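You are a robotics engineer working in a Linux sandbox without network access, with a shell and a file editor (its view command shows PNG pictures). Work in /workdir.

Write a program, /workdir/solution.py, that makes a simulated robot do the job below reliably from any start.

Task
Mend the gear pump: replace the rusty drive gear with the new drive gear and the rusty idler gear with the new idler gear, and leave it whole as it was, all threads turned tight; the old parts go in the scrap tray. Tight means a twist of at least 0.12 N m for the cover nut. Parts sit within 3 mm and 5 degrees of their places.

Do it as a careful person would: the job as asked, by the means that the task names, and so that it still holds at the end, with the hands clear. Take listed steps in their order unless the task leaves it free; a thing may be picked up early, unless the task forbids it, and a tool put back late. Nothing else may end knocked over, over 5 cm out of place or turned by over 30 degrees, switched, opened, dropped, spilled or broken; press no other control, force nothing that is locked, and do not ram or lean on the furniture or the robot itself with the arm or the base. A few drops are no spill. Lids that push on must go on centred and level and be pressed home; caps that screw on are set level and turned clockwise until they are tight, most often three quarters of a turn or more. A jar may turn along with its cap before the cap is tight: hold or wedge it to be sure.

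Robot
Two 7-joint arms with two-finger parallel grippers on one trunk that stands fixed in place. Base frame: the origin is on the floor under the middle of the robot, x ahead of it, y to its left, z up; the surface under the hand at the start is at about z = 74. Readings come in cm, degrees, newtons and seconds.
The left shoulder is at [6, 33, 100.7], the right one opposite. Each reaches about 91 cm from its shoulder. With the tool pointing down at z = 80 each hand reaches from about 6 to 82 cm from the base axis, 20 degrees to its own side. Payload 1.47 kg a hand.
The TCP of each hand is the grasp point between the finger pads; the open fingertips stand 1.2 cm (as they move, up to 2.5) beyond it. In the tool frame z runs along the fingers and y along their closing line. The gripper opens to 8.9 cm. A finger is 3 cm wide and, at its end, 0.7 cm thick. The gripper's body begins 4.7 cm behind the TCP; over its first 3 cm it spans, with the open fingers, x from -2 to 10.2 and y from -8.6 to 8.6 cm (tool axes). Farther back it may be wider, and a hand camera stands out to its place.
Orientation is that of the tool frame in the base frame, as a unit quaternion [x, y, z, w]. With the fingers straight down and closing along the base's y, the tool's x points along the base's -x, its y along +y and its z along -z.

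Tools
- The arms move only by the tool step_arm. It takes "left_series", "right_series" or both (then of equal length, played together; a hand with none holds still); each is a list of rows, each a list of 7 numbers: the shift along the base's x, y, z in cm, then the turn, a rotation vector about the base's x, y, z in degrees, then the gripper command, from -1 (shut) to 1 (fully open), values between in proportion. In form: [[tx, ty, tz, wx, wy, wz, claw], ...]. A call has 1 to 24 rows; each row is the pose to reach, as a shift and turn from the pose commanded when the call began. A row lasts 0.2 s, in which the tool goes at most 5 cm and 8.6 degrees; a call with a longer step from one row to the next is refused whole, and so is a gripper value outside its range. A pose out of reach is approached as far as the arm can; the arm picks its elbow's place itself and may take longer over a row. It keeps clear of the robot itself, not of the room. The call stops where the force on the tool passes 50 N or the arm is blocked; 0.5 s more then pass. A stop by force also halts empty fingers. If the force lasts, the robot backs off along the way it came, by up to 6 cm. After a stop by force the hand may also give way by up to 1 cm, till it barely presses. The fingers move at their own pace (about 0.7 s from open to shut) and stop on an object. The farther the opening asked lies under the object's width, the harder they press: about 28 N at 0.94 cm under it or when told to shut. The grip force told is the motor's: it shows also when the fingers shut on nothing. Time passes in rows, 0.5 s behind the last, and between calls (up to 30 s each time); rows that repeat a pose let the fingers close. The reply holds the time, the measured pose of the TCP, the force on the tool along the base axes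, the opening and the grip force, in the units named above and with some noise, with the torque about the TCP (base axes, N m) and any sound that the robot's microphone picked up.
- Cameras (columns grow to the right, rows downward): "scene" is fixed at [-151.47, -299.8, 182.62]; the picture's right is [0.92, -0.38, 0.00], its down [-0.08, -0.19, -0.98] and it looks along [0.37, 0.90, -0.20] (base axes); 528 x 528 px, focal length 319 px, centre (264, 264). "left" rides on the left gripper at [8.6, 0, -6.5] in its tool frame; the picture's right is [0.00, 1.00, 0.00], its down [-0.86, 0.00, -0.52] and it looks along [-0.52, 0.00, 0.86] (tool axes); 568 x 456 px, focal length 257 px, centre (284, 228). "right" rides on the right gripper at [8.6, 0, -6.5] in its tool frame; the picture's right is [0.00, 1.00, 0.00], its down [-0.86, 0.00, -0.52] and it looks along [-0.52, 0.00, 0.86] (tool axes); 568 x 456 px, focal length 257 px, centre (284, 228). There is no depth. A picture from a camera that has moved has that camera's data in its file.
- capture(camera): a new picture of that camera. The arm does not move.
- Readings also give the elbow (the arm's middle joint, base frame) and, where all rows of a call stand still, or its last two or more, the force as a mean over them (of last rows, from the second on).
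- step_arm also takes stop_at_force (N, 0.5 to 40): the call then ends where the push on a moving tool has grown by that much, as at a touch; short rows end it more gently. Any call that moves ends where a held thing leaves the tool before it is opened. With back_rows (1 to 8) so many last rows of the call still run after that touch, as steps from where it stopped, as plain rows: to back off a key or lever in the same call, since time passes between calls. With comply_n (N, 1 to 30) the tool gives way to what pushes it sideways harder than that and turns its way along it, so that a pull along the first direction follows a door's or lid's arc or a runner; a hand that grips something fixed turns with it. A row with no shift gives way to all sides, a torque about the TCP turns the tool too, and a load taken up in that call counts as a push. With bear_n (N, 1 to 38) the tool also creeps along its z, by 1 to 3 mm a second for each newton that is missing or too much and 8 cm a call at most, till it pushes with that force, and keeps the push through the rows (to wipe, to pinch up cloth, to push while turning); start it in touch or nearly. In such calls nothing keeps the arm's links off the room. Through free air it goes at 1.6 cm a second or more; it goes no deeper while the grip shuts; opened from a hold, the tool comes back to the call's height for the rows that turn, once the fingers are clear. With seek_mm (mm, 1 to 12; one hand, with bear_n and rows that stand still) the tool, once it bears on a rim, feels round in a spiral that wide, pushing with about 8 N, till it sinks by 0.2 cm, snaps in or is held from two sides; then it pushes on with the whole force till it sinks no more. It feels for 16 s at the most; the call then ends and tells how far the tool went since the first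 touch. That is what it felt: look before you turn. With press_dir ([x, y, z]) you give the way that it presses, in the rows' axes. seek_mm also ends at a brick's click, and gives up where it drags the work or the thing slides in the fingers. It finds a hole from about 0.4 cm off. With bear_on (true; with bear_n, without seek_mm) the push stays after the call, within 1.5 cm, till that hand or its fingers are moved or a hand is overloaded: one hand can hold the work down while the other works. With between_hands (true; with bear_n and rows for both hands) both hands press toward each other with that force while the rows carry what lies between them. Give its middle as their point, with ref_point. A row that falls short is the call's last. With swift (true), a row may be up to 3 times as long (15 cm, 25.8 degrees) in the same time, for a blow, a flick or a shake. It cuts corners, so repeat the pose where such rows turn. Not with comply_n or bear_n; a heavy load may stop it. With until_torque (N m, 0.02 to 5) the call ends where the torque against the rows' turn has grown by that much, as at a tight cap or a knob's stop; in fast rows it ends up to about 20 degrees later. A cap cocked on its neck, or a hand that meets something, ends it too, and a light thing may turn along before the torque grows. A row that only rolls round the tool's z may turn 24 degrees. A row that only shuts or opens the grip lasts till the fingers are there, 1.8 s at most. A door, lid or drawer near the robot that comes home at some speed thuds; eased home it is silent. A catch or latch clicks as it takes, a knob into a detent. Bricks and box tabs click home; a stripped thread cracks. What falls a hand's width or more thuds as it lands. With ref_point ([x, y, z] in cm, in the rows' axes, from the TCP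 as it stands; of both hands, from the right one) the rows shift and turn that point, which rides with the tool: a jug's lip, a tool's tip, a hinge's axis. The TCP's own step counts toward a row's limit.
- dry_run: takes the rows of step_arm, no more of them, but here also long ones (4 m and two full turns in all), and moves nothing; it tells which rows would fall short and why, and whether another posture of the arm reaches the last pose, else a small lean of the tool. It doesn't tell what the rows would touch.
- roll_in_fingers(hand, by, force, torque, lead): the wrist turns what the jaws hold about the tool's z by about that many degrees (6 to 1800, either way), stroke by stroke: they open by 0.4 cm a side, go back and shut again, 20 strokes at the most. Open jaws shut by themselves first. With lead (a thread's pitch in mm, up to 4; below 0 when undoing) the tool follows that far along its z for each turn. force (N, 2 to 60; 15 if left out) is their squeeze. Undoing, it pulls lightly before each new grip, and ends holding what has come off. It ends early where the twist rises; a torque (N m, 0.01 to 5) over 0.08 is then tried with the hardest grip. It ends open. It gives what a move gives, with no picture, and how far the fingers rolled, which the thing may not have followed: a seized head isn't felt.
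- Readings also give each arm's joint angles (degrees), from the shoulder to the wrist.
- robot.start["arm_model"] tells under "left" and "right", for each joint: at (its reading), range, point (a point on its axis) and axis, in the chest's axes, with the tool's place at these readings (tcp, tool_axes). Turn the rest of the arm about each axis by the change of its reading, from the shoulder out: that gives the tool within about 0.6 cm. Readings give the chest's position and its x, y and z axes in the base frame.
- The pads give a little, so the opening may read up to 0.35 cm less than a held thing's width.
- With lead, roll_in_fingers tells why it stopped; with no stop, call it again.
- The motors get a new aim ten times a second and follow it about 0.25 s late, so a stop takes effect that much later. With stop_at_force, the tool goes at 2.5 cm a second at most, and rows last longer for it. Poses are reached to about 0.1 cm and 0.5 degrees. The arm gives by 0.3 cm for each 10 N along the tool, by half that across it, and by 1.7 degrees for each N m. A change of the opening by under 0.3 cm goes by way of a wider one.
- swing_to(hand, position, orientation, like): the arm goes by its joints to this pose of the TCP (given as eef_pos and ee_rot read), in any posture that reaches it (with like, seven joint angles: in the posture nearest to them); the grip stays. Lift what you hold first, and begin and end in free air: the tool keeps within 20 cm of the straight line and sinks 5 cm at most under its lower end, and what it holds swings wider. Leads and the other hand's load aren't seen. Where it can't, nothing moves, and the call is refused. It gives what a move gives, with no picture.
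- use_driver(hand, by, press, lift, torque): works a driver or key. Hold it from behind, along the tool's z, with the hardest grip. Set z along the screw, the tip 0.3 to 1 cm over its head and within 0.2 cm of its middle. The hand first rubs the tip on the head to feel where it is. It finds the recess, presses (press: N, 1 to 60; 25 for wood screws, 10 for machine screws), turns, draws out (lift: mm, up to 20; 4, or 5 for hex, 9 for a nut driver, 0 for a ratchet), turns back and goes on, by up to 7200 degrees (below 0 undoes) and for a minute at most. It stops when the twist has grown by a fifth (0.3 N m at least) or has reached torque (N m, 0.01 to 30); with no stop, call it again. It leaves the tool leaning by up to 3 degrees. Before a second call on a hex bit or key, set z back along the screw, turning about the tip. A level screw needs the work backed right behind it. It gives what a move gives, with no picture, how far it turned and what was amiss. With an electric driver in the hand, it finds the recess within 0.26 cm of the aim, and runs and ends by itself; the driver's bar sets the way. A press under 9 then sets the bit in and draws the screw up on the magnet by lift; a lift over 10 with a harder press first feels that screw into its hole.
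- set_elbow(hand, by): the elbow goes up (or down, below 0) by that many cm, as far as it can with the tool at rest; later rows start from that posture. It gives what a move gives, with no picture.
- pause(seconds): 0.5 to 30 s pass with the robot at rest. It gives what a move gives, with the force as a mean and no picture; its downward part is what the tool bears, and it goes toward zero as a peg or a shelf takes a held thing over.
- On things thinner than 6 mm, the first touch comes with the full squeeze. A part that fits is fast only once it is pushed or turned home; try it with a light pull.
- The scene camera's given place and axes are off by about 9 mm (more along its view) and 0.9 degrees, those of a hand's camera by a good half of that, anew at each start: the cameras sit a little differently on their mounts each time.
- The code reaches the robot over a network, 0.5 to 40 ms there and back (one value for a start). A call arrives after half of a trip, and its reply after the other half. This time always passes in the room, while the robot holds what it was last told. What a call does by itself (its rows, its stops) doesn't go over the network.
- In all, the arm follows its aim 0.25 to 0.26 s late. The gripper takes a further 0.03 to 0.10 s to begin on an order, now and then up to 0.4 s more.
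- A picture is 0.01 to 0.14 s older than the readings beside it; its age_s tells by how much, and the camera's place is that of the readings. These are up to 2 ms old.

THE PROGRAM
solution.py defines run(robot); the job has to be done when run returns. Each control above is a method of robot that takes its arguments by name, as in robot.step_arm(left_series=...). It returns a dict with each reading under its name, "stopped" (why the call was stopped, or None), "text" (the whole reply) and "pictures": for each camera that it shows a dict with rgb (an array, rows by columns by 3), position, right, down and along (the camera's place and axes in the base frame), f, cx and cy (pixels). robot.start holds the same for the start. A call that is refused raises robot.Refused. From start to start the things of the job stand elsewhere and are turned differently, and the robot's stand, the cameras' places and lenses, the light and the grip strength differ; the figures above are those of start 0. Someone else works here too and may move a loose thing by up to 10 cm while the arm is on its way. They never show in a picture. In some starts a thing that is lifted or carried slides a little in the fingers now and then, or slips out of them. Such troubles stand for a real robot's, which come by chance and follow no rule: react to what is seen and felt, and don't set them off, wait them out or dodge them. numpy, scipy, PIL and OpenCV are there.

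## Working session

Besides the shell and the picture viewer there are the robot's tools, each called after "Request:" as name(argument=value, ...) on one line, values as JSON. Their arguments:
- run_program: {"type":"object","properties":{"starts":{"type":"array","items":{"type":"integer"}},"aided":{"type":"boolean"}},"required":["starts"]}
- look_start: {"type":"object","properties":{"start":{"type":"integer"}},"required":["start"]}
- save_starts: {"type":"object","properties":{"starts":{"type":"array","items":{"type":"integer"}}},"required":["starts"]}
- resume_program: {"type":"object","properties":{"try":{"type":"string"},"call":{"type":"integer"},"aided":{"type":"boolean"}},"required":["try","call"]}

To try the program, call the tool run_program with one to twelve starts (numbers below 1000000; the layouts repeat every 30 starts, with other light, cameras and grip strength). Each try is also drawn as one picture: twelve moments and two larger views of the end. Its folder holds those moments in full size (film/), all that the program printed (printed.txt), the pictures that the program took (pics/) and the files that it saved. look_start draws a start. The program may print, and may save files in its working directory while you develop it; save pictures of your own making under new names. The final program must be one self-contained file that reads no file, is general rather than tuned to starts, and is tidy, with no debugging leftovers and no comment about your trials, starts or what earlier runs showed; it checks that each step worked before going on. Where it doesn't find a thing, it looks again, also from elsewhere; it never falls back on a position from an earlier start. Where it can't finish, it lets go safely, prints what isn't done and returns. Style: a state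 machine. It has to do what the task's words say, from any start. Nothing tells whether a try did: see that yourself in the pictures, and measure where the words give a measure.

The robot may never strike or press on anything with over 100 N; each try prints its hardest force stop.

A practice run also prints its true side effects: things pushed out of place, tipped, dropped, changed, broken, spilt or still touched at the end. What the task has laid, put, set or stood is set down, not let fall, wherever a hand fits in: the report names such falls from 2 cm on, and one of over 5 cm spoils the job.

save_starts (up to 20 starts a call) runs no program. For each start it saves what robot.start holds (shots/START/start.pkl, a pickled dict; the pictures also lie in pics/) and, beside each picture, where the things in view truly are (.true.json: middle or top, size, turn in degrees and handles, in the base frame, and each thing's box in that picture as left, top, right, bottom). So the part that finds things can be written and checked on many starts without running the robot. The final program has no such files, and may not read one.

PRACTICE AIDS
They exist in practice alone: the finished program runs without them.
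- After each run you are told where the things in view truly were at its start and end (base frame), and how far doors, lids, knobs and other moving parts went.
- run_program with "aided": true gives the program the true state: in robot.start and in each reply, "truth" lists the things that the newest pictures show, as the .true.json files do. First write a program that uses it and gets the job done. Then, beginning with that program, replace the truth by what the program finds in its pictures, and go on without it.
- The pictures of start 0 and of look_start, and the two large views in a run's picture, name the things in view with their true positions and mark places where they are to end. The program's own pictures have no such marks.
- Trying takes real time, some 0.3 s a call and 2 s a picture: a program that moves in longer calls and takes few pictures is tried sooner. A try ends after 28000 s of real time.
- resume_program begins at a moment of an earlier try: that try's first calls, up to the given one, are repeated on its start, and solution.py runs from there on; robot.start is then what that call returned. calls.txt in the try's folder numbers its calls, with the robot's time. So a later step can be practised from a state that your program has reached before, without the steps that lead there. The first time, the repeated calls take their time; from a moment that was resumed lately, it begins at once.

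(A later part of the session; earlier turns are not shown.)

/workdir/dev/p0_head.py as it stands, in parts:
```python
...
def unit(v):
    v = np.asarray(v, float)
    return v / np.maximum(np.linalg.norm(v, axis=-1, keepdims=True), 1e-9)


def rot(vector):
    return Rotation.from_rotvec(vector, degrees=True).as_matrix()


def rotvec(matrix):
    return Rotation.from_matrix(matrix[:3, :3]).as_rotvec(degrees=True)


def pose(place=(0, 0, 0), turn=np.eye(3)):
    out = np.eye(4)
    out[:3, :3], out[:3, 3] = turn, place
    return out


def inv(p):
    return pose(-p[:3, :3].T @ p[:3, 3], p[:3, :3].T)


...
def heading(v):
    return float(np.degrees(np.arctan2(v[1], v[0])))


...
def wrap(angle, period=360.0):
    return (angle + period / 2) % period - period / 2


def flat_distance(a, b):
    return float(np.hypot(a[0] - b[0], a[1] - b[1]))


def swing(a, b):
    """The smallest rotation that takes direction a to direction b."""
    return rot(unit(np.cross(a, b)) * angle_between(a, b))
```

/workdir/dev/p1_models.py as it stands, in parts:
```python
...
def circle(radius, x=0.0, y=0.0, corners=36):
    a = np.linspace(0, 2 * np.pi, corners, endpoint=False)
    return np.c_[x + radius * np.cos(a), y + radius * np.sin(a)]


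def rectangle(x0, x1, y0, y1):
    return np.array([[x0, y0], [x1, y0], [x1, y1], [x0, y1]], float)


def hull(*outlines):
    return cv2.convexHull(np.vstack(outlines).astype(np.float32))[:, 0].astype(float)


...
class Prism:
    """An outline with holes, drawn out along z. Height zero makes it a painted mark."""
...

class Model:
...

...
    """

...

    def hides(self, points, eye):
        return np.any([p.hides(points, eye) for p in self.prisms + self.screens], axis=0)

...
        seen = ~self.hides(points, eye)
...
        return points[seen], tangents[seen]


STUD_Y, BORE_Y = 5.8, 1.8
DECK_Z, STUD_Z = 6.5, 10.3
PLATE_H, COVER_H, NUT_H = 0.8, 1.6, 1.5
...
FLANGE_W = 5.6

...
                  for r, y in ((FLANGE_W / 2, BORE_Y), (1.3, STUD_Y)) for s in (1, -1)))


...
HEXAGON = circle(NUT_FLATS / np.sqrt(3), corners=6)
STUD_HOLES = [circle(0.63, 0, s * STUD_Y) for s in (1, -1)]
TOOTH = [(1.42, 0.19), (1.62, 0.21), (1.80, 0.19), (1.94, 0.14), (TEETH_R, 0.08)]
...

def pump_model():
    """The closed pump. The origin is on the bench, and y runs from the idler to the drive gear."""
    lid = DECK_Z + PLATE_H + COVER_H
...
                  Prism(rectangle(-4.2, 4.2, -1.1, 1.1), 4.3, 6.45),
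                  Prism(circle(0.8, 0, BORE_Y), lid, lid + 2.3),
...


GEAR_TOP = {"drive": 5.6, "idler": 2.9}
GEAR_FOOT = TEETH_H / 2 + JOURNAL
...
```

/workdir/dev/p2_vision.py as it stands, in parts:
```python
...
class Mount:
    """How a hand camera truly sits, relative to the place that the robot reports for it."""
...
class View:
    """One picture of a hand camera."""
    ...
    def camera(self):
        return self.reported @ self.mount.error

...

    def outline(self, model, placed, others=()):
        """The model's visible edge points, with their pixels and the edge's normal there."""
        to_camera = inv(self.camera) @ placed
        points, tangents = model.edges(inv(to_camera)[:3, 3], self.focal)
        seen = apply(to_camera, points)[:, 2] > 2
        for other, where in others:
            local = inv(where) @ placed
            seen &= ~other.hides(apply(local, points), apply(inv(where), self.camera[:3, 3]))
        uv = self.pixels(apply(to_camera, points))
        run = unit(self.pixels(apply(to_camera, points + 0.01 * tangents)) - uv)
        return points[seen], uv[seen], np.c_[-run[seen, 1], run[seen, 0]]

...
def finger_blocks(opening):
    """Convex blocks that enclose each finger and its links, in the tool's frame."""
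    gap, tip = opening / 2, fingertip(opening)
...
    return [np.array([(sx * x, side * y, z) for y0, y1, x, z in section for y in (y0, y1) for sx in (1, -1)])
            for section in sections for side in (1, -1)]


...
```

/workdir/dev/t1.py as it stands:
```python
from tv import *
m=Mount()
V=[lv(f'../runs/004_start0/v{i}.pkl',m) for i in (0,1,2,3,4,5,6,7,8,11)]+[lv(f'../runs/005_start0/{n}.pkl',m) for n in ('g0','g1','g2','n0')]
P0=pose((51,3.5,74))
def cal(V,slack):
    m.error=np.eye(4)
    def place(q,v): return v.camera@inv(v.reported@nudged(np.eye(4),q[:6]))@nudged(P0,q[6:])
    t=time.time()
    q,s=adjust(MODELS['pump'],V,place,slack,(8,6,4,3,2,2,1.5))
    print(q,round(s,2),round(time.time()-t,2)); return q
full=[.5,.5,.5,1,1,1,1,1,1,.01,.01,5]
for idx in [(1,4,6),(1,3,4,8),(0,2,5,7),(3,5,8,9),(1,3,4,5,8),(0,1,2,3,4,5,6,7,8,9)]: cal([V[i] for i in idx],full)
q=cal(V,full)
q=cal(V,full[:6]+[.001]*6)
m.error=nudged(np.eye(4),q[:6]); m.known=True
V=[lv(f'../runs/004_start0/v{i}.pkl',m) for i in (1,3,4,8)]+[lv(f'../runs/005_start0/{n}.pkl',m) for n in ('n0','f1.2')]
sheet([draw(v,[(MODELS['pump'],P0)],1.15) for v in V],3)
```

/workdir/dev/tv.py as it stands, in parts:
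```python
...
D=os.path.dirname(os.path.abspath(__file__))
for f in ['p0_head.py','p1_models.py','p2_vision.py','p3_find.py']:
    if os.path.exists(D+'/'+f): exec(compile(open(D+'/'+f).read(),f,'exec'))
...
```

```bash
cd /workdir/dev; python3 - <<'E'
s=open('p1_models.py').read()
a=s.index('def pump_model'); b=s.index('GEAR_TOP =')
s=s[:a]+'''def pump_model():
    """The closed pump. The origin is on the bench, and y runs from the idler to the drive gear."""
    lid = DECK_Z + PLATE_H + COVER_H
    marks = [circle(0.48, x, y) for x in (-4.1, 4.1) for y in (-7.59, 7.59)]
    marks += [circle(0.76, -4.01, 2.07), rectangle(-4.73, -3.48, 3.13, 6.6)]
    return Model([Prism(rectangle(-4.92, 4.92, -8.46, 8.46), 0, 0, spacing=0.5),
                  Prism(rectangle(-5, 5, -8.49, 8.49), 0.92, 0.92, spacing=0.7),
                  *(Prism(m, 1.02, 1.02, spacing=0.3) for m in marks),
                  Prism(FLANGE, 1.0, 1.0, spacing=0.5),
                  Prism(flange(-0.04), lid - 0.09, lid - 0.09, spacing=0.4),
                  Prism(circle(1.02, 0, BORE_Y), lid + 0.5, lid + 0.5)],
                 [Prism(rectangle(-4.92, 4.92, -8.46, 8.46), 0, 0.92), Prism(flange(-0.03), 1.0, lid - 0.1),
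                  Prism(rectangle(-4.2, 4.2, -1.1, 1.1), 4.3, 6.45),
                  Prism(circle(0.8, 0, BORE_Y), lid, lid + 2.3),
                  *(Prism(circle(1.1, 0, s * STUD_Y), lid, lid + NUT_H) for s in (1, -1))], elbow_room=3.0)


'''+s[b:]
s=s.replace('''FLANGE = hull(*(circle(r, 0, s * y, 72) for r, y in ((FLANGE_W / 2, BORE_Y), (1.3, STUD_Y)) for s in (1, -1)))
''','''
def flange(grown=0.0):
    """The outline that the pump's body, wear plate and cover share."""
    return hull(*(circle(r + grown, 0, s * y, 72)
                  for r, y in ((FLANGE_W / 2, BORE_Y), (1.3, STUD_Y)) for s in (1, -1)))


FLANGE = flange()
''')
a=s.index('class Model'); b=s.index('STUD_Y, BORE_Y')
s=s[:a]+'''class Model:
    """A rigid part made of prisms. Screens hide edges but show none of their own.

    With elbow_room, edges of different prisms that look closer than so many pixels are left out.
    """

    def __init__(self, prisms, screens=(), elbow_room=0.0):
        self.prisms, self.screens, self.elbow_room = list(prisms), list(screens), elbow_room

    def hides(self, points, eye):
        return np.any([p.hides(points, eye) for p in self.prisms + self.screens], axis=0)

    def edges(self, eye, focal):
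        parts = [p.edges(eye) for p in self.prisms]
        points, tangents = map(np.vstack, zip(*parts))
        seen = ~self.hides(points, eye)
        if self.elbow_room:
            owner = np.concatenate([np.full(len(p), k) for k, (p, _) in enumerate(parts)])[seen]
            rays, runs = unit(points[seen] - eye), tangents[seen]
            gaps = focal * (rays[:, None] - rays[None])
            aside = np.abs(np.einsum("ijk,ik->ij", gaps, unit(np.cross(rays, runs))))
            near = (aside < self.elbow_room) & (np.linalg.norm(gaps, axis=2) < 2 * self.elbow_room)
            seen[seen] = ~(near & (owner[:, None] != owner[None])).any(1)
        return points[seen], tangents[seen]


'''+s[b:]
open('p1_models.py','w').write(s)
s=open('p2_vision.py').read()
s=s.replace("model.edges(inv(to_camera)[:3, 3])","model.edges(inv(to_camera)[:3, 3], self.focal)")
s=s.replace(", others=(), before_pass=None)",", others=())")
a=s.index('    sections = ['); b=s.index('    return [np.array([(sx')
s=s[:a]+'''    sections = [[(gap, gap + 0.6, 1.1, tip), (gap, gap + 0.65, 1.5, tip - 0.7), (gap, gap + 0.7, 1.5, tip - 5.6)],
                [(gap + 0.5, gap + 1.15, 1.2, tip - 1.7), (gap + 0.5, gap + 1.3, 1.2, tip - 5.6)],
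                [(gap + 0.7, gap + 1.8, 1.4, tip - 4.5), (gap + 0.5, gap + 2.2, 1.4, tip - 5.6),
                 (1.2 + 0.33 * gap, 0.45 * gap + 5.6, 1.4, -6.5)]]
'''+s[b:]
open('p2_vision.py','w').write(s)
E
python3 t1.py
cat > p4_hand.py <<'E'

# ------------------------------------------------------------------- motion

DOWN = np.diag([-1.0, 1.0, -1.0])
FULL_OPENING = 8.9
YAW_RANGE = (5.0, 275.0)


class Trouble(Exception):
    """A step did not work out; the state machine looks again and decides what to do."""


def attitude(yaw, lean=(0, 0, 0)):
    """Fingers down, rolled by yaw, then leaning by a level rotation vector."""
    return rot(lean) @ rot(Z * yaw) @ DOWN


def yaw_and_lean(tool):
    lean = swing(-Z, tool[:3, 2])
    yaw = heading((lean.T @ tool[:3, :3] @ DOWN)[:, 0])
    middle = np.mean(YAW_RANGE)
    return middle + wrap(yaw - middle), rotvec(lean)


def leaning(toward, angle):
    """The rotation vector that points the fingers so many degrees toward a level direction."""
    return np.cross(unit([toward[0], toward[1], 0.0]), Z) * angle


class Hand:
    """One arm with its gripper and camera."""

    def __init__(self, robot, side, readings):
        self.robot, self.side, self.readings = robot, side, readings
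        self.sign = 1 if side == "left" else -1
        self.mount = Mount()
        self.asked = FULL_OPENING

    def read(self, name):
        return np.array(self.readings[f"{self.side}_{name}"], float)

    @property
    def tool(self):
        return pose(self.read("eef_pos"), Rotation.from_quat(self.read("ee_rot")).as_matrix())

    @property
    def place(self):
        return self.read("eef_pos")

    @property
    def opening(self):
        return float(self.read("opening"))

    @property
    def force(self):
        """The force on the tool, as a mean where the last call gave one."""
        return self.read("mean force" if f"{self.side}_mean force" in self.readings else "contact_force")

    def look(self):
        picture = self.robot.capture(camera=self.side)["pictures"][self.side]
        return View(picture, self.mount, self.opening)

    def row(self, shift=(0, 0, 0), turn=(0, 0, 0)):
        claw = np.clip(2 * self.asked / FULL_OPENING - 1, -1, 1)
        return [float(v) for v in (*shift, *turn, claw)]

    def send(self, rows, **options):
        """Play rows; returns why the call was stopped, or None."""
        reply = self.robot.step_arm(**{f"{self.side}_series": rows}, **options)
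        self.readings.clear()
        self.readings.update(reply)
        return reply["stopped"]

    def path(self, goal, speed=4.5):
        """Evenly spaced poses from here to the goal, along which the wrist stays within its range."""
        start = self.tool
        (yaw0, lean0), (yaw1, lean1) = yaw_and_lean(start), yaw_and_lean(goal)
        if np.linalg.norm(rotvec(goal @ inv(start))) < 20:
            yaw1 = yaw0 + wrap(yaw1 - yaw0)
        shift, roll, tilt = goal[:3, 3] - start[:3, 3], yaw1 - yaw0, np.linalg.norm(lean1 - lean0)
        turn_rows = abs(roll) / 22 if tilt < 0.02 * abs(roll) else np.hypot(roll, tilt) / 7.8
        count = int(np.ceil(max(np.linalg.norm(shift) / speed, turn_rows, 1)))
        return [pose(start[:3, 3] + shift * f, attitude(yaw0 + roll * f, lean0 + (lean1 - lean0) * f))
                for f in np.arange(1, count + 1) / count]

    def rows_for(self, poses):
        start, rows, last = self.tool, [], np.zeros(3)
        for p in poses:
            turn = rotvec(p @ inv(start))
            other_way = turn - 360 * unit(turn)
            last = min(turn, other_way, key=lambda t: np.linalg.norm(t - last))
            rows.append(self.row(p[:3, 3] - start[:3, 3], last))
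        return rows

    def miss(self, goal):
        return np.linalg.norm(goal[:3, 3] - self.place), np.linalg.norm(rotvec(goal @ inv(self.tool)))

    def move(self, goal, opening=None, speed=4.5, within=None):
        """Go straight to a pose through free air; with within, correct until it is met that closely."""
        if opening is not None:
            self.asked = opening
        while True:
            poses = self.path(goal, speed)
            stopped = self.send(self.rows_for(poses[:24]))
            off, askew = self.miss(poses[:24][-1])
            if stopped or off > 0.8 or askew > 3:
                raise Trouble(f"the {self.side} hand fell {off:.1f} cm and {askew:.0f} degrees short ({stopped})")
            if len(poses) <= 24:
                break
        for _ in range(3 if within else 0):
            off, askew = self.miss(goal)
            if off < within and askew < 0.5:
                break
            self.send(self.rows_for([goal]))

E
cat > dbg.py <<'E'

import pickle as _pk, time as _tm
_T0=_tm.time()
def _save(hand,name,r):
    d={'pic':r['pictures'][hand.side],'cam':hand.side,'opening':hand.opening,'truth':r.get('truth'),'last':{k:v for k,v in hand.readings.items() if k not in('pictures','text')},'mount':hand.mount.error}
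    _pk.dump(d,open(name+'.pkl','wb'))
def shot(hand,name):
    r=hand.robot.capture(camera=hand.side); _save(hand,name,r); return r
def brief(h,tag=''):
    l=h.readings; y,ln=yaw_and_lean(h.tool)
    print(f"{tag} t{l['time']} rt{_tm.time()-_T0:.0f} {h.side[0]} {h.place} yaw {y:.1f} lean {ln[:2].round(1)} F {h.force} T {h.read('wrist_torque')} op {h.opening} {h.read('gripper_force')} j {h.read('joint angles').round().astype(int)}", (l['stopped'] or '')[:40])
E
cat > e4.py <<'E'
def run(robot):
    rd=dict(robot.start); L=Hand(robot,'left',rd); R=Hand(robot,'right',rd)
    T={t['name']:t for t in robot.start['truth']}
    _pk.dump(robot.start,open('start.pkl','wb'))
    P=np.array([*T['pump cover']['centre'][:2],74.0])
    def go(h,p,y,lean=(0,0,0),name=None):
        try: h.move(pose(p,attitude(y,lean)))
        except Exception as e: print('!!',name,repr(e)[:300])
        brief(h,name or '')
        if name:
            r=shot(h,name)
            for t in r['truth']: T.setdefault(t['name'],t)
    go(R,[25,-48,104],20)
    go(L,P+[0,0,19],10,name='L0')
    go(L,P+[0,0,19],95,name='L1')
    go(L,P+[-1,0,19],180,name='L2')
    go(L,P+[0,0,19],265,name='L3')
    go(L,P+[-8,0,17],45,leaning(X,0),None)
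    go(L,P+[-8,-4,15],45,leaning([1,1,0],25),'L4')
    go(L,P+[3,3,19],45,leaning([1,1,0],-15),'L5')
    def views(h,g,nm):
        c=np.array(g['centre']); sh=np.array([6,33*h.sign,0]); d=flat_distance(c,sh)
        a=np.clip((d-66)*2.5,0,28); ln=leaning(c-sh,a)
        for i,y in enumerate([20,100] if a>0 or c[0]>P[0]+5 else [20,100,180]):
            At=attitude(y,ln); go(h,np.r_[c[:2],78]-At[:,2]*11,y,ln,f'{nm}{i}')
    far=[]
    for nm in ('drive','idler'):
        g=T.get(f'new {nm} gear')
        if g is None: continue
        if g['tilt']>5 or (g['centre'][1]<0 and flat_distance(g['centre'],[6,33])>66): far.append((g,nm))
        else: views(L,g,nm)
    go(L,[40,30,100],20); go(L,[25,48,104],20)
    Q=P+[0,-1,0]; sh=np.array([6,-33,0]); d=flat_distance(Q,sh); Q=Q+unit(np.r_[(sh-Q)[:2],0])*max(0,d-66)
    go(R,Q+[0,-14,22],15,name='R0')
    go(R,Q+[0,0,19],15,name='R1')
    go(R,Q+[0,0,19],95,name='R2')
    go(R,Q+[-1,0,19],170,name='R3')
    go(R,P+[-5,-12,15],70,leaning([0.5,1,0],25),'R4')
    for g,nm in far: views(R,g,nm)
    r=robot.dry_run(right_series=R.rows_for(R.path(pose([85,0,90],attitude(20)))[:24])); print({k:v for k,v in r.items() if k!='truth'})
    r=robot.dry_run(right_series=R.rows_for(R.path(pose([45,-20,95],attitude(20)))[:24])); print({k:v for k,v in r.items() if k!='truth'})
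    _pk.dump(T,open('truth.pkl','wb'))
E
cat p0_head.py p1_models.py p2_vision.py p4_hand.py dbg.py e4.py > ../solution.py
```

```text
[-0.038  0.097  0.086  0.02  -0.09  -0.058 -0.005  0.012 -0.094 -0.    -0.    -0.217] 0.73 0.13
[-0.02   0.188 -0.066  0.058 -0.079 -0.335 -0.012  0.008  0.077 -0.    -0.     0.095] 0.73 0.17
[ 0.05   0.044 -0.006 -0.091 -0.3    0.063 -0.038  0.019 -0.053  0.     0.    -0.341] 0.73 0.17
[ 0.003  0.13  -0.117 -0.024 -0.155 -0.242 -0.044  0.006  0.051  0.    -0.    -0.027] 0.69 0.17
[ 0.011  0.155 -0.086 -0.006 -0.146 -0.33  -0.025  0.005  0.071 -0.    -0.     0.072] 0.72 0.21
[-0.007  0.154 -0.087 -0.017 -0.116 -0.238 -0.023  0.006  0.069  0.    -0.    -0.014] 0.71 0.43
[-0.022  0.144 -0.09  -0.05  -0.079 -0.281 -0.019  0.003  0.067 -0.    -0.     0.045] 0.69 0.56
[-0.034  0.1   -0.029 -0.096 -0.065 -0.279 -0.    -0.     0.     0.    -0.     0.   ] 0.67 0.57
```

Request:
run_program(starts=[1,10], aided=true)

```text
start 1: the program ran to its end; ended at 41 s after 39 calls; force stops 0; side effects: none; picture: runs/007_start1/film.png
truly, at the start (base frame, cm): new drive gear middle [75.1, 26.7, 78.7], turned -117.0 degrees; new idler gear middle [59.2, 1.0, 76.5], turned -1.0 degrees; wear plate middle [61.0, 18.5, 80.9], turned -90.0 degrees; pump cover middle [61.0, 18.5, 82.4], turned -90.0 degrees; cover nut middle [61.0, 24.3, 83.7], turned -90.0 degrees; cover nut middle [61.0, 12.7, 83.7], turned -90.0 degrees; rusty drive gear middle [61.0, 20.3, 80.3], turned -90.0 degrees; scrap top [49.7, -7.5, 74.4], turned -88.0 degrees; scrap tray middle [49.7, -7.5, 75.7], turned -88.0 degrees
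truly, at the end (base frame, cm): new drive gear middle [75.1, 26.7, 78.7], turned -117.0 degrees; new idler gear middle [59.2, 1.0, 76.5], turned -1.0 degrees; wear plate middle [61.0, 18.5, 80.9], turned -90.0 degrees; pump cover middle [61.0, 18.5, 82.4], turned -90.0 degrees; cover nut middle [61.0, 24.3, 83.7], turned -90.0 degrees; cover nut middle [61.0, 12.7, 83.7], turned -90.0 degrees; rusty drive gear middle [61.0, 20.3, 80.3], turned -90.0 degrees; scrap top [49.7, -7.5, 74.4], turned -88.0 degrees; scrap tray middle [49.7, -7.5, 75.7], turned -88.0 degrees; leaflet middle [93.9, 11.4, 87.3], turned -87.0 degrees
.8 -8.7] F [ 0.2 -0.1 -0.7] T [-0.06 -0.03  0.  ] op 8.9 0.1 j [ 35  48 -46  76  37  62 -93] 
 t25.8 rt27 l [39.88 29.81 99.9 ] yaw 19.7 lean [-0.  -0.5] F [-1.4 -0.8 -0.7] T [ 0.   -0.03  0.01] op 8.9 0.0 j [  56  -38  -41  136  -25   75 -132] 
 t28.3 rt29 l [ 25.21  48.17 104.18] yaw 20.1 lean [0.3 0.2] F [ 0.8  0.  -0.7] T [-0.02  0.    0.  ] op 8.9 0.0 j [  33  -70  -37  139  -36  104 -151] 
R0 t31.6 rt31 r [54.48 -2.37 95.77] yaw 14.9 lean [ 0.1 -0.2] F [ 0.6 -0.2 -1.2] T [-0.01 -0.01  0.  ] op 8.9 0.1 j [ 159  -47 -102   89  -46   82 -135] 
!! R1 Trouble('the right hand fell 5.7 cm and 0 degrees short (None)')
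R1 t33.5 rt33 r [54.65  6.1  94.18] yaw 14.8 lean [ 0.1 -0.1] F [-0.6 -0.6  0.3] T [0.03 0.03 0.01] op 8.9 0.1 j [ 175  -65  -93   73  -65   94 -126] 
!! R2 Refused('row 1 steps farther than a row can; nothing moved')
R2 t33.5 rt35 r [54.65  6.1  94.18] yaw 14.8 lean [ 0.1 -0.1] F [-0.6 -0.6  0.3] T [0.03 0.03 0.01] op 8.9 0.1 j [ 175  -65  -93   73  -65   94 -126] 
!! R3 Refused('row 1 steps farther than a row can; nothing moved')
R3 t33.5 rt36 r [54.65  6.1  94.18] yaw 14.8 lean [ 0.1 -0.1] F [-0.6 -0.6  0.3] T [0.03 0.03 0.01] op 8.9 0.1 j [ 175  -65  -93   73  -65   94 -126] 
R4 t35.8 rt38 r [56.11  6.68 88.99] yaw 69.9 lean [ 22.4 -11.3] F [-1.3  0.2  0.4] T [-0.05 -0.04 -0.01] op 8.9 0.1 j [ 154  -78  -89  101  -83   64 -173] 
idler0 t38.8 rt41 r [59.29  1.05 88.76] yaw 20.3 lean [0.1 0. ] F [ 0.  -0.2  0.4] T [0.   0.   0.01] op 8.9 0.2 j [ 169  -69  -96   76  -68   90 -137] 
!! idler1 Trouble('the right hand fell 0.1 cm and 39 degrees short (None)')
idler1 t40.1 rt43 r [59.25  0.97 88.9 ] yaw 61.0 lean [-0.2 -0.1] F [-0.2  0.2  0.3] T [-0.03 -0.01  0.01] op 8.9 0.0 j [ 170  -82  -79   75  -85  102 -175] 
!! idler2 Trouble('the right hand fell 0.1 cm and 119 degrees short (None)')
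idler2 t40.8 rt45 r [59.25  0.98 88.91] yaw 60.9 lean [-0.2 -0.1] F [-0.6  0.1 -0.8] T [0.   0.01 0.01] op 8.9 0.0 j [ 170  -82  -79   75  -85  102 -175] 
{'stopped': None, 'text': 'right hand would fall short: row 1, 2, 3, 4, 5, 6 (row 1: joint 7 at its end (1 is at the shoulder); short by 2.5 cm and 4.0 degrees; no clear posture reaches the last pose from here)', 'right hand would fall short': 'row 1, 2, 3, 4, 5, 6 (row 1: joint 7 at its end (1 is at the shoulder); short by 2.5 cm and 4.0 degrees; no clear posture reaches the last pose from here)', 'pictures': {}}
{'stopped': None, 'text': 'every row is in reach', 'every row is in reach': '', 'pictures': {}}

start 10: the program ran to its end; ended at 37 s after 41 calls; force stops 0; side effects: none; picture: runs/007_start10/film.png
truly, at the start (base frame, cm): new drive gear middle [49.2, -22.0, 76.7], turned -97.0 degrees; new idler gear middle [43.2, 20.5, 77.4], turned -162.0 degrees; wear plate middle [51.0, 8.5, 80.9], turned -90.0 degrees; pump cover middle [51.0, 8.5, 82.4], turned -90.0 degrees; cover nut middle [51.0, 14.3, 83.7], turned -90.0 degrees; cover nut middle [51.0, 2.7, 83.7], turned -90.0 degrees; rusty drive gear middle [51.0, 10.3, 80.3], turned -90.0 degrees; scrap top [39.5, -17.4, 74.4], turned -91.0 degrees; scrap tray middle [39.6, -17.4, 75.7], turned -91.0 degrees; leaflet middle [77.0, -3.8, 87.3], turned -71.0 degrees
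truly, at the end (base frame, cm): new drive gear middle [49.2, -22.0, 76.7], turned -97.0 degrees; new idler gear middle [43.2, 20.5, 77.4], turned -162.0 degrees; wear plate middle [51.0, 8.5, 80.9], turned -90.0 degrees; pump cover middle [51.0, 8.5, 82.4], turned -90.0 degrees; cover nut middle [51.0, 14.3, 83.7], turned -90.0 degrees; cover nut middle [51.0, 2.7, 83.7], turned -90.0 degrees; rusty drive gear middle [51.0, 10.3, 80.3], turned -90.0 degrees; scrap top [39.5, -17.4, 74.4], turned -91.0 degrees; scrap tray middle [39.6, -17.4, 75.7], turned -91.0 degrees; leaflet middle [77.0, -3.8, 87.3], turned -71.0 degrees
40  -5  48  23] 
!! None Refused('row 1 steps farther than a row can; nothing moved')
 t22.1 rt25 l [43.23 20.5  89.01] yaw 180.0 lean [-0.2 -0.3] F [-0.1 -0.6  0.8] T [0.   0.01 0.  ] op 8.88 0.1 j [ 44 -10 -25 140  -5  48  23] 
!! None Refused('row 1 steps farther than a row can; nothing moved')
 t22.1 rt25 l [43.23 20.5  89.01] yaw 180.0 lean [-0.2 -0.3] F [-0.1 -0.6  0.8] T [0.   0.01 0.  ] op 8.88 0.1 j [ 44 -10 -25 140  -5  48  23] 
R0 t25.0 rt27 r [51.1  -6.4  95.87] yaw 14.9 lean [-0.1  0.1] F [0.7 0.8 0.2] T [ 0.04  0.04 -0.07] op 8.89 0.0 j [ 145  -50  -89  101  -50   84 -131] 
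R1 t27.1 rt29 r [51.08  7.26 93.18] yaw 15.1 lean [0. 0.] F [-0.2  0.6 -0.5] T [ 0.01  0.02 -0.01] op 8.89 0.2 j [ 174  -55 -102   82  -54   84 -125] 
!! R2 Trouble('the right hand fell 0.3 cm and 21 degrees short (None)')
R2 t29.4 rt32 r [50.69  7.48 92.87] yaw 73.6 lean [ 0.4 -0.3] F [ 0.1  0.1 -0.1] T [0.02 0.01 0.  ] op 8.89 0.0 j [ 175  -82  -73   81  -85  108 -175] 
!! R3 Trouble('the right hand fell 0.6 cm and 96 degrees short (None)')
R3 t30.2 rt33 r [50.58  7.5  92.89] yaw 74.1 lean [ 0.4 -0.3] F [-0.5  0.1 -0.4] T [ 0.   -0.01  0.04] op 8.89 0.0 j [ 175  -82  -73   82  -85  108 -175] 
R4 t32.3 rt35 r [46.16 -3.35 89.  ] yaw 70.1 lean [ 22.3 -11.1] F [-0.6  0.1  0.4] T [-0.04  0.    0.02] op 8.89 0.0 j [ 132  -97  -75  132  -94   82 -167] 
drive0 t35.1 rt38 r [ 49.14 -22.2   88.88] yaw 20.0 lean [ 0.  -0.2] F [-0.3  0.1  0.3] T [0.   0.02 0.01] op 8.89 0.3 j [ 120  -86  -72  123  -77  102 -135] 
!! drive1 Trouble('the right hand fell 0.2 cm and 38 degrees short (None)')
drive1 t36.6 rt40 r [ 49.12 -22.13  88.94] yaw 62.3 lean [-0.4 -0.1] F [-0.3  0.3  0.4] T [ 0.02 -0.03  0.04] op 8.89 0.0 j [ 128 -104  -63  122  -88  121 -175] 
!! drive2 Trouble('the right hand fell 0.2 cm and 118 degrees short (None)')
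drive2 t37.4 rt42 r [ 49.12 -22.14  88.95] yaw 62.2 lean [-0.3 -0.2] F [-0.4  0.2 -0.8] T [-0.01  0.03 -0.02] op 8.89 0.1 j [ 128 -104  -63  122  -88  121 -175] 
{'stopped': None, 'text': 'right hand would fall short: row 7, 8, 9, 10 (row 7: joint 1, 7 at its end (1 is at the shoulder); short by 3.8 cm and 4.0 degrees; no clear posture reaches the last pose from here)', 'right hand would fall short': 'row 7, 8, 9, 10 (row 7: joint 1, 7 at its end (1 is at the shoulder); short by 3.8 cm and 4.0 degrees; no clear posture reaches the last pose from here)', 'pictures': {}}
{'stopped': None, 'text': 'every row is in reach', 'every row is in reach': '', 'pictures': {}}
```

```bash
cd /workdir; cut -c1-420 runs/007*/printed.txt | sed 's/ F \[.*\] op/ op/'; ls runs
```

```text
 t3.5 rt2 r [ 25.   -48.07 104.27] yaw 20.0 lean [-0.1  0.1] op 8.9 0.1 j [  53  -85  -37  137  -43  119 -175] 
L0 t6.2 rt4 l [60.71 18.53 92.99] yaw 10.0 lean [0.2 0. ] op 8.9 0.0 j [  36   22  -25   97   10   64 -162] 
L1 t8.3 rt8 l [61.25 18.49 92.97] yaw 95.1 lean [ 0.2 -0.2] op 8.9 0.0 j [ 46  25 -37  96  16  65 -81] 
!! L2 Refused('row 1 steps farther than a row can; nothing moved')
L2 t8.3 rt9 l [61.25 18.49 92.97] yaw 95.1 lean [ 0.2 -0.2] op 8.9 0.0 j [ 46  25 -37  96  16  65 -81] 
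L3 t10.6 rt11 l [61.09 18.53 93.03] yaw 265.2 lean [ 0.2 -0.2] op 8.9 0.1 j [ 66  40 -69  94  39  73  76] 
!! None Refused('row 1 steps farther than a row can; nothing moved')
 t10.6 rt12 l [61.09 18.53 93.03] yaw 265.2 lean [ 0.2 -0.2] op 8.9 0.1 j [ 66  40 -69  94  39  73  76] 
L4 t17.5 rt18 l [53.02 14.45 89.1 ] yaw 44.9 lean [ 17.7 -17.8] op 8.9 0.0 j [ 76  12 -48 124 -22  43 -90] 
L5 t20.1 rt20 l [63.98 21.56 92.9 ] yaw 44.8 lean [-10.8  10.8] op 8.9 0.1 j [  28   37  -31   75   29   85 -141] 
drive0 t21.6 rt22 l [73.48 26.83 89.01] yaw 20.0 lean [-0.6 -8.4] op 8.9 0.1 j [  26   43  -31   76   24   59 -168] 
drive1 t23.0 rt24 l [73.44 26.87 88.79] yaw 100.5 lean [-0.8 -8.7] op 8.9 0.1 j [ 35  48 -46  76  37  62 -93] 
 t25.8 rt27 l [39.88 29.81 99.9 ] yaw 19.7 lean [-0.  -0.5] op 8.9 0.0 j [  56  -38  -41  136  -25   75 -132] 
 t28.3 rt29 l [ 25.21  48.17 104.18] yaw 20.1 lean [0.3 0.2] op 8.9 0.0 j [  33  -70  -37  139  -36  104 -151] 
R0 t31.6 rt31 r [54.48 -2.37 95.77] yaw 14.9 lean [ 0.1 -0.2] op 8.9 0.1 j [ 159  -47 -102   89  -46   82 -135] 
!! R1 Trouble('the right hand fell 5.7 cm and 0 degrees short (None)')
R1 t33.5 rt33 r [54.65  6.1  94.18] yaw 14.8 lean [ 0.1 -0.1] op 8.9 0.1 j [ 175  -65  -93   73  -65   94 -126] 
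!! R2 Refused('row 1 steps farther than a row can; nothing moved')
R2 t33.5 rt35 r [54.65  6.1  94.18] yaw 14.8 lean [ 0.1 -0.1] op 8.9 0.1 j [ 175  -65  -93   73  -65   94 -126] 
!! R3 Refused('row 1 steps farther than a row can; nothing moved')
R3 t33.5 rt36 r [54.65  6.1  94.18] yaw 14.8 lean [ 0.1 -0.1] op 8.9 0.1 j [ 175  -65  -93   73  -65   94 -126] 
R4 t35.8 rt38 r [56.11  6.68 88.99] yaw 69.9 lean [ 22.4 -11.3] op 8.9 0.1 j [ 154  -78  -89  101  -83   64 -173] 
idler0 t38.8 rt41 r [59.29  1.05 88.76] yaw 20.3 lean [0.1 0. ] op 8.9 0.2 j [ 169  -69  -96   76  -68   90 -137] 
!! idler1 Trouble('the right hand fell 0.1 cm and 39 degrees short (None)')
idler1 t40.1 rt43 r [59.25  0.97 88.9 ] yaw 61.0 lean [-0.2 -0.1] op 8.9 0.0 j [ 170  -82  -79   75  -85  102 -175] 
!! idler2 Trouble('the right hand fell 0.1 cm and 119 degrees short (None)')
idler2 t40.8 rt45 r [59.25  0.98 88.91] yaw 60.9 lean [-0.2 -0.1] op 8.9 0.0 j [ 170  -82  -79   75  -85  102 -175] 
{'stopped': None, 'text': 'right hand would fall short: row 1, 2, 3, 4, 5, 6 (row 1: joint 7 at its end (1 is at the shoulder); short by 2.5 cm and 4.0 degrees; no clear posture reaches the last pose from here)', 'right hand would fall short': 'row 1, 2, 3, 4, 5, 6 (row 1: joint 7 at its end (1 is at the shoulder); short by 2.5 cm and 4.0 degrees; no clear posture reaches the last pose from here)', 'pictures': {}}
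{'stopped': None, 'text': 'every row is in reach', 'every row is in reach': '', 'pictures': {}}
 t2.4 rt2 r [ 24.91 -47.98 104.07] yaw 19.9 lean [ 0.3 -0.2] op 8.89 0.1 j [  64  -93  -34  136  -46  128 -166] 
L0 t4.8 rt3 l [50.91  8.6  93.17] yaw 9.8 lean [ 0.2 -0.1] op 8.88 0.0 j [  57   11  -30  111    6   60 -146] 
L1 t6.9 rt6 l [51.12  8.43 92.8 ] yaw 95.3 lean [-0.1 -0.1] op 8.88 0.0 j [ 65  13 -40 111  10  59 -63] 
!! L2 Refused('row 1 steps farther than a row can; nothing moved')
L2 t6.9 rt7 l [51.12  8.43 92.8 ] yaw 95.3 lean [-0.1 -0.1] op 8.88 0.0 j [ 65  13 -40 111  10  59 -63] 
L3 t9.1 rt9 l [50.95  8.45 93.1 ] yaw 265.1 lean [-0.1  0.1] op 8.88 0.0 j [ 89  23 -68 110  24  63  97] 
!! None Refused('row 1 steps farther than a row can; nothing moved')
 t9.1 rt10 l [50.95  8.45 93.1 ] yaw 265.1 lean [-0.1  0.1] op 8.88 0.0 j [ 89  23 -68 110  24  63  97] 
L4 t15.9 rt15 l [43.    4.48 88.99] yaw 44.7 lean [ 17.7 -17.6] op 8.88 0.1 j [ 89   8 -42 125 -25  52 -73] 
L5 t17.8 rt18 l [53.93 11.37 93.09] yaw 45.3 lean [-10.5  10.5] op 8.88 0.0 j [  55   22  -42  100   29   74 -132] 
idler0 t19.2 rt20 l [43.07 20.43 88.89] yaw 19.9 lean [-0.1 -0. ] op 8.88 0.2 j [  62  -12  -42  140  -10   49 -133] 
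idler1 t20.5 rt21 l [43.33 20.66 89.03] yaw 100.3 lean [ 0.1 -0.1] op 8.88 0.1 j [ 50 -10 -31 140  -7  49 -56] 
idler2 t22.1 rt24 l [43.23 20.5  89.01] yaw 180.0 lean [-0.2 -0.3] op 8.88 0.1 j [ 44 -10 -25 140  -5  48  23] 
!! None Refused('row 1 steps farther than a row can; nothing moved')
 t22.1 rt25 l [43.23 20.5  89.01] yaw 180.0 lean [-0.2 -0.3] op 8.88 0.1 j [ 44 -10 -25 140  -5  48  23] 
!! None Refused('row 1 steps farther than a row can; nothing moved')
 t22.1 rt25 l [43.23 20.5  89.01] yaw 180.0 lean [-0.2 -0.3] op 8.88 0.1 j [ 44 -10 -25 140  -5  48  23] 
R0 t25.0 rt27 r [51.1  -6.4  95.87] yaw 14.9 lean [-0.1  0.1] op 8.89 0.0 j [ 145  -50  -89  101  -50   84 -131] 
R1 t27.1 rt29 r [51.08  7.26 93.18] yaw 15.1 lean [0. 0.] op 8.89 0.2 j [ 174  -55 -102   82  -54   84 -125] 
!! R2 Trouble('the right hand fell 0.3 cm and 21 degrees short (None)')
R2 t29.4 rt32 r [50.69  7.48 92.87] yaw 73.6 lean [ 0.4 -0.3] op 8.89 0.0 j [ 175  -82  -73   81  -85  108 -175] 
!! R3 Trouble('the right hand fell 0.6 cm and 96 degrees short (None)')
R3 t30.2 rt33 r [50.58  7.5  92.89] yaw 74.1 lean [ 0.4 -0.3] op 8.89 0.0 j [ 175  -82  -73   82  -85  108 -175] 
R4 t32.3 rt35 r [46.16 -3.35 89.  ] yaw 70.1 lean [ 22.3 -11.1] op 8.89 0.0 j [ 132  -97  -75  132  -94   82 -167] 
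drive0 t35.1 rt38 r [ 49.14 -22.2   88.88] yaw 20.0 lean [ 0.  -0.2] op 8.89 0.3 j [ 120  -86  -72  123  -77  102 -135] 
!! drive1 Trouble('the right hand fell 0.2 cm and 38 degrees short (None)')
drive1 t36.6 rt40 r [ 49.12 -22.13  88.94] yaw 62.3 lean [-0.4 -0.1] op 8.89 0.0 j [ 128 -104  -63  122  -88  121 -175] 
!! drive2 Trouble('the right hand fell 0.2 cm and 118 degrees short (None)')
drive2 t37.4 rt42 r [ 49.12 -22.14  88.95] yaw 62.2 lean [-0.3 -0.2] op 8.89 0.1 j [ 128 -104  -63  122  -88  121 -175] 
{'stopped': None, 'text': 'right hand would fall short: row 7, 8, 9, 10 (row 7: joint 1, 7 at its end (1 is at the shoulder); short by 3.8 cm and 4.0 degrees; no clear posture reaches the last pose from here)', 'right hand would fall short': 'row 7, 8, 9, 10 (row 7: joint 1, 7 at its end (1 is at the shoulder); short by 3.8 cm and 4.0 degrees; no clear posture reaches the last pose from here)', 'pictures': {}}
{'stopped': None, 'text': 'every row is in reach', 'every row is in reach': '', 'pictures': {}}
003_start0
004_start0
005_start0
006_start0
007_start1
007_start10
```

```bash
cd /workdir/dev; python3 - <<'E'
s=open('p4_hand.py').read()
s=s.replace('''def yaw_and_lean(tool):
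    lean = swing(-Z, tool[:3, 2])
    yaw = heading((lean.T @ tool[:3, :3] @ DOWN)[:, 0])
    middle = np.mean(YAW_RANGE)
    return middle + wrap(yaw - middle), rotvec(lean)
''','''def yaw_and_lean(tool, sign):
    """The inverse of attitude, with the yaw in the range of the left (1) or right (-1) wrist."""
    lean = swing(-Z, tool[:3, 2])
    yaw = heading((lean.T @ tool[:3, :3] @ DOWN)[:, 0])
    middle = sign * np.mean(YAW_RANGE)
    return middle + wrap(yaw - middle), rotvec(lean)
''')
s=s.replace("yaw_and_lean(start), yaw_and_lean(goal)","yaw_and_lean(start, self.sign), yaw_and_lean(goal, self.sign)")
s=s.replace("turn_rows = abs(roll) / 22 if tilt < 0.02 * abs(roll) else np.hypot(roll, tilt) / 7.8","only_rolls = tilt < 0.01 * abs(roll) and np.linalg.norm(shift) < 0.002 * abs(roll)\n        turn_rows = abs(roll) / 22 if only_rolls else np.hypot(roll, tilt) / 7.8")
open('p4_hand.py','w').write(s)
s=open('dbg.py').read()
s=s.replace("yaw_and_lean(h.tool)","yaw_and_lean(h.tool,h.sign)")
open('dbg.py','w').write(s)
s=open('e4.py').read()
s=s.replace("attitude(y,lean)))","attitude(y*h.sign,lean)))").replace("At=attitude(y,ln)","At=attitude(y*h.sign,ln)")
s=s.replace("go(R,[25,-48,104],20)","go(R,[42,-48,105],40)").replace("go(L,[40,30,100],20); go(L,[25,48,104],20)","go(L,[42,48,105],40)")
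s=s.replace("    go(L,P+[-8,0,17],45,leaning(X,0),None)\n","").replace("P+[-1,0,19],180","P+[0,0,19],180").replace("P+[-8,-4,15],45,leaning([1,1,0],25)","P+[0,-8,17],150,leaning([0,1,0],20)").replace("P+[3,3,19],45,leaning([1,1,0],-15)","P+[-9,0,17],30,leaning([1,0,0],25)").replace("P+[0,0,19],265","P+[0,0,19],255")
s=s.replace("Q+[-1,0,19],170","Q+[0,0,19],170").replace("P+[-5,-12,15],70,leaning([0.5,1,0],25)","P+[-8,-10,17],30,leaning([1,1,0],25)")
s=s[:s.index("    r=robot.dry_run")]+"    _pk.dump(T,open('truth.pkl','wb'))\n"
open('e4.py','w').write(s)
s=open('dbg.py').read()
s+='''
class _Quiet:
    def __init__(s): s.f=open('log.txt','w')
    def __call__(s,*a): s.f.write(' '.join(map(str,a))+'\\n'); s.f.flush()
print=_Quiet()
'''
open('dbg.py','w').write(s)
E
cat p0_head.py p1_models.py p2_vision.py p4_hand.py dbg.py e4.py > ../solution.py
```

```text
(no output)
```

Request:
run_program(starts=[1,37,70,18,23,28,27,8], aided=true)

```text
start 1: the program ran to its end; ended at 50 s after 34 calls; force stops 0; side effects: none; picture: runs/008_start1/film.png
truly, at the start (base frame, cm): new drive gear middle [75.1, 26.7, 78.7], turned -117.0 degrees; new idler gear middle [59.2, 1.0, 76.5], turned -1.0 degrees; wear plate middle [61.0, 18.5, 80.9], turned -90.0 degrees; pump cover middle [61.0, 18.5, 82.4], turned -90.0 degrees; cover nut middle [61.0, 24.3, 83.7], turned -90.0 degrees; cover nut middle [61.0, 12.7, 83.7], turned -90.0 degrees; rusty drive gear middle [61.0, 20.3, 80.3], turned -90.0 degrees; scrap top [49.7, -7.5, 74.4], turned -88.0 degrees; scrap tray middle [49.7, -7.5, 75.7], turned -88.0 degrees
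truly, at the end (base frame, cm): new drive gear middle [75.1, 26.7, 78.7], turned -117.0 degrees; new idler gear middle [59.2, 1.0, 76.5], turned -1.0 degrees; wear plate middle [61.0, 18.5, 80.9], turned -90.0 degrees; pump cover middle [61.0, 18.5, 82.4], turned -90.0 degrees; cover nut middle [61.0, 24.3, 83.7], turned -90.0 degrees; cover nut middle [61.0, 12.7, 83.7], turned -90.0 degrees; scrap top [49.7, -7.5, 74.4], turned -88.0 degrees; scrap tray middle [49.7, -7.5, 75.7], turned -88.0 degrees; leaflet middle [93.9, 11.4, 87.3], turned -87.0 degrees

start 37: the program ran to its end; ended at 45 s after 34 calls; force stops 0; side effects: none; picture: runs/008_start37/film.png
truly, at the start (base frame, cm): new drive gear middle [61.2, 13.1, 78.7], turned 68.0 degrees; new idler gear middle [54.6, -24.4, 76.1], turned 96.0 degrees; wear plate middle [56.0, -1.5, 80.9], turned -90.0 degrees; pump cover middle [56.0, -1.5, 82.4], turned -90.0 degrees; cover nut middle [56.0, 4.3, 83.7], turned -90.0 degrees; cover nut middle [56.0, -7.3, 83.7], turned -90.0 degrees; rusty drive gear middle [56.0, 0.3, 80.3], turned -90.0 degrees; scrap top [43.7, -27.5, 74.4], turned -93.0 degrees; scrap tray middle [43.7, -27.5, 75.7], turned -93.0 degrees
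truly, at the end (base frame, cm): new drive gear middle [61.2, 13.1, 78.7], turned 68.0 degrees; new idler gear middle [54.6, -24.4, 76.1], turned 96.0 degrees; wear plate middle [56.0, -1.5, 80.9], turned -90.0 degrees; pump cover middle [56.0, -1.5, 82.4], turned -90.0 degrees; cover nut middle [56.0, 4.3, 83.7], turned -90.0 degrees; scrap top [43.7, -27.5, 74.4], turned -93.0 degrees; scrap tray middle [43.7, -27.5, 75.7], turned -93.0 degrees; leaflet middle [80.5, -6.2, 87.3], turned -83.0 degrees

start 70: the program ran to its end; ended at 52 s after 36 calls; force stops 0; side effects: none; picture: runs/008_start70/film.png
truly, at the start (base frame, cm): new drive gear middle [49.2, -22.0, 76.7], turned -97.0 degrees; new idler gear middle [43.2, 20.5, 77.4], turned -162.0 degrees; wear plate middle [51.0, 8.5, 80.9], turned -90.0 degrees; pump cover middle [51.0, 8.5, 82.4], turned -90.0 degrees; cover nut middle [51.0, 14.3, 83.7], turned -90.0 degrees; cover nut middle [51.0, 2.7, 83.7], turned -90.0 degrees; rusty drive gear middle [51.0, 10.3, 80.3], turned -90.0 degrees; scrap top [39.5, -17.4, 74.4], turned -91.0 degrees; scrap tray middle [39.6, -17.4, 75.7], turned -91.0 degrees
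truly, at the end (base frame, cm): new drive gear middle [49.2, -22.0, 76.7], turned -97.0 degrees; new idler gear middle [43.2, 20.5, 77.4], turned -162.0 degrees; wear plate middle [51.0, 8.5, 80.9], turned -90.0 degrees; pump cover middle [51.0, 8.5, 82.4], turned -90.0 degrees; cover nut middle [51.0, 14.3, 83.7], turned -90.0 degrees; rusty drive gear middle [51.0, 10.3, 80.3], turned -90.0 degrees; scrap top [39.5, -17.4, 74.4], turned -91.0 degrees; scrap tray middle [39.6, -17.4, 75.7], turned -91.0 degrees; leaflet middle [77.0, -3.8, 87.3], turned -71.0 degrees

start 18: the program ran to its end; ended at 46 s after 34 calls; force stops 0; side effects: none; picture: runs/008_start18/film.png
truly, at the start (base frame, cm): new drive gear middle [52.3, -18.9, 78.7], turned 111.0 degrees; new idler gear middle [67.1, -16.1, 76.1], turned 92.0 degrees; wear plate middle [51.0, 8.5, 80.9], turned -90.0 degrees; pump cover middle [51.0, 8.5, 82.4], turned -90.0 degrees; cover nut middle [51.0, 14.3, 83.7], turned -90.0 degrees; cover nut middle [51.0, 2.7, 83.7], turned -90.0 degrees; rusty drive gear middle [51.0, 10.3, 80.3], turned -90.0 degrees; scrap top [40.0, -17.5, 74.4], turned -90.0 degrees; scrap tray middle [40.0, -17.5, 75.7], turned -90.0 degrees; leaflet middle [72.5, 14.9, 87.3], turned -94.0 degrees
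truly, at the end (base frame, cm): new drive gear middle [52.3, -18.9, 78.7], turned 111.0 degrees; new idler gear middle [67.1, -16.1, 76.1], turned 92.0 degrees; wear plate middle [51.0, 8.5, 80.9], turned -90.0 degrees; pump cover middle [51.0, 8.5, 82.4], turned -90.0 degrees; cover nut middle [51.0, 14.3, 83.7], turned -90.0 degrees; cover nut middle [51.0, 2.7, 83.7], turned -90.0 degrees; rusty drive gear middle [51.0, 10.3, 80.3], turned -90.0 degrees; scrap top [40.0, -17.5, 74.4], turned -90.0 degrees; scrap tray middle [40.0, -17.5, 75.7], turned -90.0 degrees; leaflet middle [72.5, 14.9, 87.3], turned -94.0 degrees

start 23: the program ran to its end; ended at 42 s after 32 calls; force stops 0; side effects: none; picture: runs/008_start23/film.png
truly, at the start (base frame, cm): new drive gear middle [71.0, -7.9, 78.7], turned -13.0 degrees; new idler gear middle [68.4, -20.9, 76.4], turned 156.0 degrees; wear plate middle [51.0, 8.5, 80.9], turned -90.0 degrees; pump cover middle [51.0, 8.5, 82.4], turned -90.0 degrees; cover nut middle [51.0, 14.3, 83.7], turned -90.0 degrees; cover nut middle [51.0, 2.7, 83.7], turned -90.0 degrees; rusty drive gear middle [51.0, 10.3, 80.3], turned -90.0 degrees; scrap top [40.0, -17.5, 74.4], turned -90.0 degrees; scrap tray middle [40.0, -17.5, 75.7], turned -90.0 degrees
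truly, at the end (base frame, cm): new drive gear middle [71.0, -7.9, 78.7], turned -13.0 degrees; new idler gear middle [68.4, -20.9, 76.4], turned 156.0 degrees; wear plate middle [51.0, 8.5, 80.9], turned -90.0 degrees; pump cover middle [51.0, 8.5, 82.4], turned -90.0 degrees; cover nut middle [51.0, 14.3, 83.7], turned -90.0 degrees; cover nut middle [51.0, 2.7, 83.7], turned -90.0 degrees; rusty drive gear middle [51.0, 10.3, 80.3], turned -90.0 degrees; scrap top [40.0, -17.5, 74.4], turned -90.0 degrees; scrap tray middle [40.0, -17.5, 75.7], turned -90.0 degrees; leaflet middle [72.2, 21.6, 87.3], turned -99.0 degrees

start 28: the program ran to its end; ended at 46 s after 36 calls; force stops 0; side effects: none; picture: runs/008_start28/film.png
truly, at the start (base frame, cm): new drive gear middle [45.1, -30.7, 76.5], turned -99.0 degrees; new idler gear middle [31.2, -5.9, 77.4], turned -63.0 degrees; wear plate middle [46.0, -1.5, 80.9], turned -90.0 degrees; pump cover middle [46.0, -1.5, 82.4], turned -90.0 degrees; cover nut middle [46.0, 4.3, 83.7], turned -90.0 degrees; cover nut middle [46.0, -7.3, 83.7], turned -90.0 degrees; rusty drive gear middle [46.0, 0.3, 80.3], turned -90.0 degrees; scrap top [34.6, -27.4, 74.4], turned -91.0 degrees; scrap tray middle [34.6, -27.4, 75.7], turned -91.0 degrees; leaflet middle [66.9, -10.5, 87.3], turned -84.0 degrees
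truly, at the end (base frame, cm): new drive gear middle [45.1, -30.7, 76.5], turned -99.0 degrees; new idler gear middle [31.2, -5.9, 77.4], turned -63.0 degrees; scrap top [34.6, -27.4, 74.4], turned -91.0 degrees; scrap tray middle [34.6, -27.4, 75.7], turned -91.0 degrees; leaflet middle [66.9, -10.5, 87.3], turned -84.0 degrees

start 27: the program ran to its end; ended at 41 s after 32 calls; force stops 0; side effects: none; picture: runs/008_start27/film.png
truly, at the start (base frame, cm): new drive gear middle [74.8, -1.1, 78.7], turned 127.0 degrees; new idler gear middle [73.8, 16.8, 77.4], turned 47.0 degrees; wear plate middle [61.0, 8.5, 80.9], turned -90.0 degrees; pump cover middle [61.0, 8.5, 82.4], turned -90.0 degrees; cover nut middle [61.0, 14.3, 83.7], turned -90.0 degrees; cover nut middle [61.0, 2.7, 83.7], turned -90.0 degrees; rusty drive gear middle [61.0, 10.3, 80.3], turned -90.0 degrees; scrap top [50.0, -17.5, 74.4], turned -90.0 degrees; scrap tray middle [50.0, -17.5, 75.7], turned -90.0 degrees
truly, at the end (base frame, cm): new drive gear middle [74.8, -1.1, 78.7], turned 127.0 degrees; new idler gear middle [73.8, 16.8, 77.4], turned 47.0 degrees; wear plate middle [61.0, 8.5, 80.9], turned -90.0 degrees; pump cover middle [61.0, 8.5, 82.4], turned -90.0 degrees; cover nut middle [61.0, 14.3, 83.7], turned -90.0 degrees; cover nut middle [61.0, 2.7, 83.7], turned -90.0 degrees; scrap top [50.0, -17.5, 74.4], turned -90.0 degrees; leaflet middle [91.7, 6.0, 87.3], turned -83.0 degrees; scrap tray middle [50.0, -17.5, 75.7], turned -90.0 degrees

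start 8: the program ran to its end; ended at 42 s after 32 calls; force stops 0; side effects: none; picture: runs/008_start8/film.png
truly, at the start (base frame, cm): new drive gear middle [69.5, 11.9, 78.7], turned -150.0 degrees; new idler gear middle [70.4, 5.4, 77.4], turned -178.0 degrees; wear plate middle [61.0, 8.5, 80.9], turned -90.0 degrees; pump cover middle [61.0, 8.5, 82.4], turned -90.0 degrees; cover nut middle [61.0, 14.3, 83.7], turned -90.0 degrees; cover nut middle [61.0, 2.7, 83.7], turned -90.0 degrees; rusty drive gear middle [61.0, 10.3, 80.3], turned -90.0 degrees; scrap top [50.0, -17.5, 74.4], turned -90.0 degrees; scrap tray middle [50.0, -17.5, 75.7], turned -90.0 degrees
truly, at the end (base frame, cm): new drive gear middle [69.5, 11.9, 78.7], turned -150.0 degrees; new idler gear middle [70.4, 5.4, 77.4], turned -178.0 degrees; wear plate middle [61.0, 8.5, 80.9], turned -90.0 degrees; pump cover middle [61.0, 8.5, 82.4], turned -90.0 degrees; cover nut middle [61.0, 14.3, 83.7], turned -90.0 degrees; cover nut middle [61.0, 2.7, 83.7], turned -90.0 degrees; rusty drive gear middle [61.0, 10.3, 80.3], turned -90.0 degrees; scrap top [50.0, -17.5, 74.4], turned -90.0 degrees; scrap tray middle [50.0, -17.5, 75.7], turned -90.0 degrees; leaflet middle [84.5, 13.1, 87.3], turned -92.0 degrees
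```

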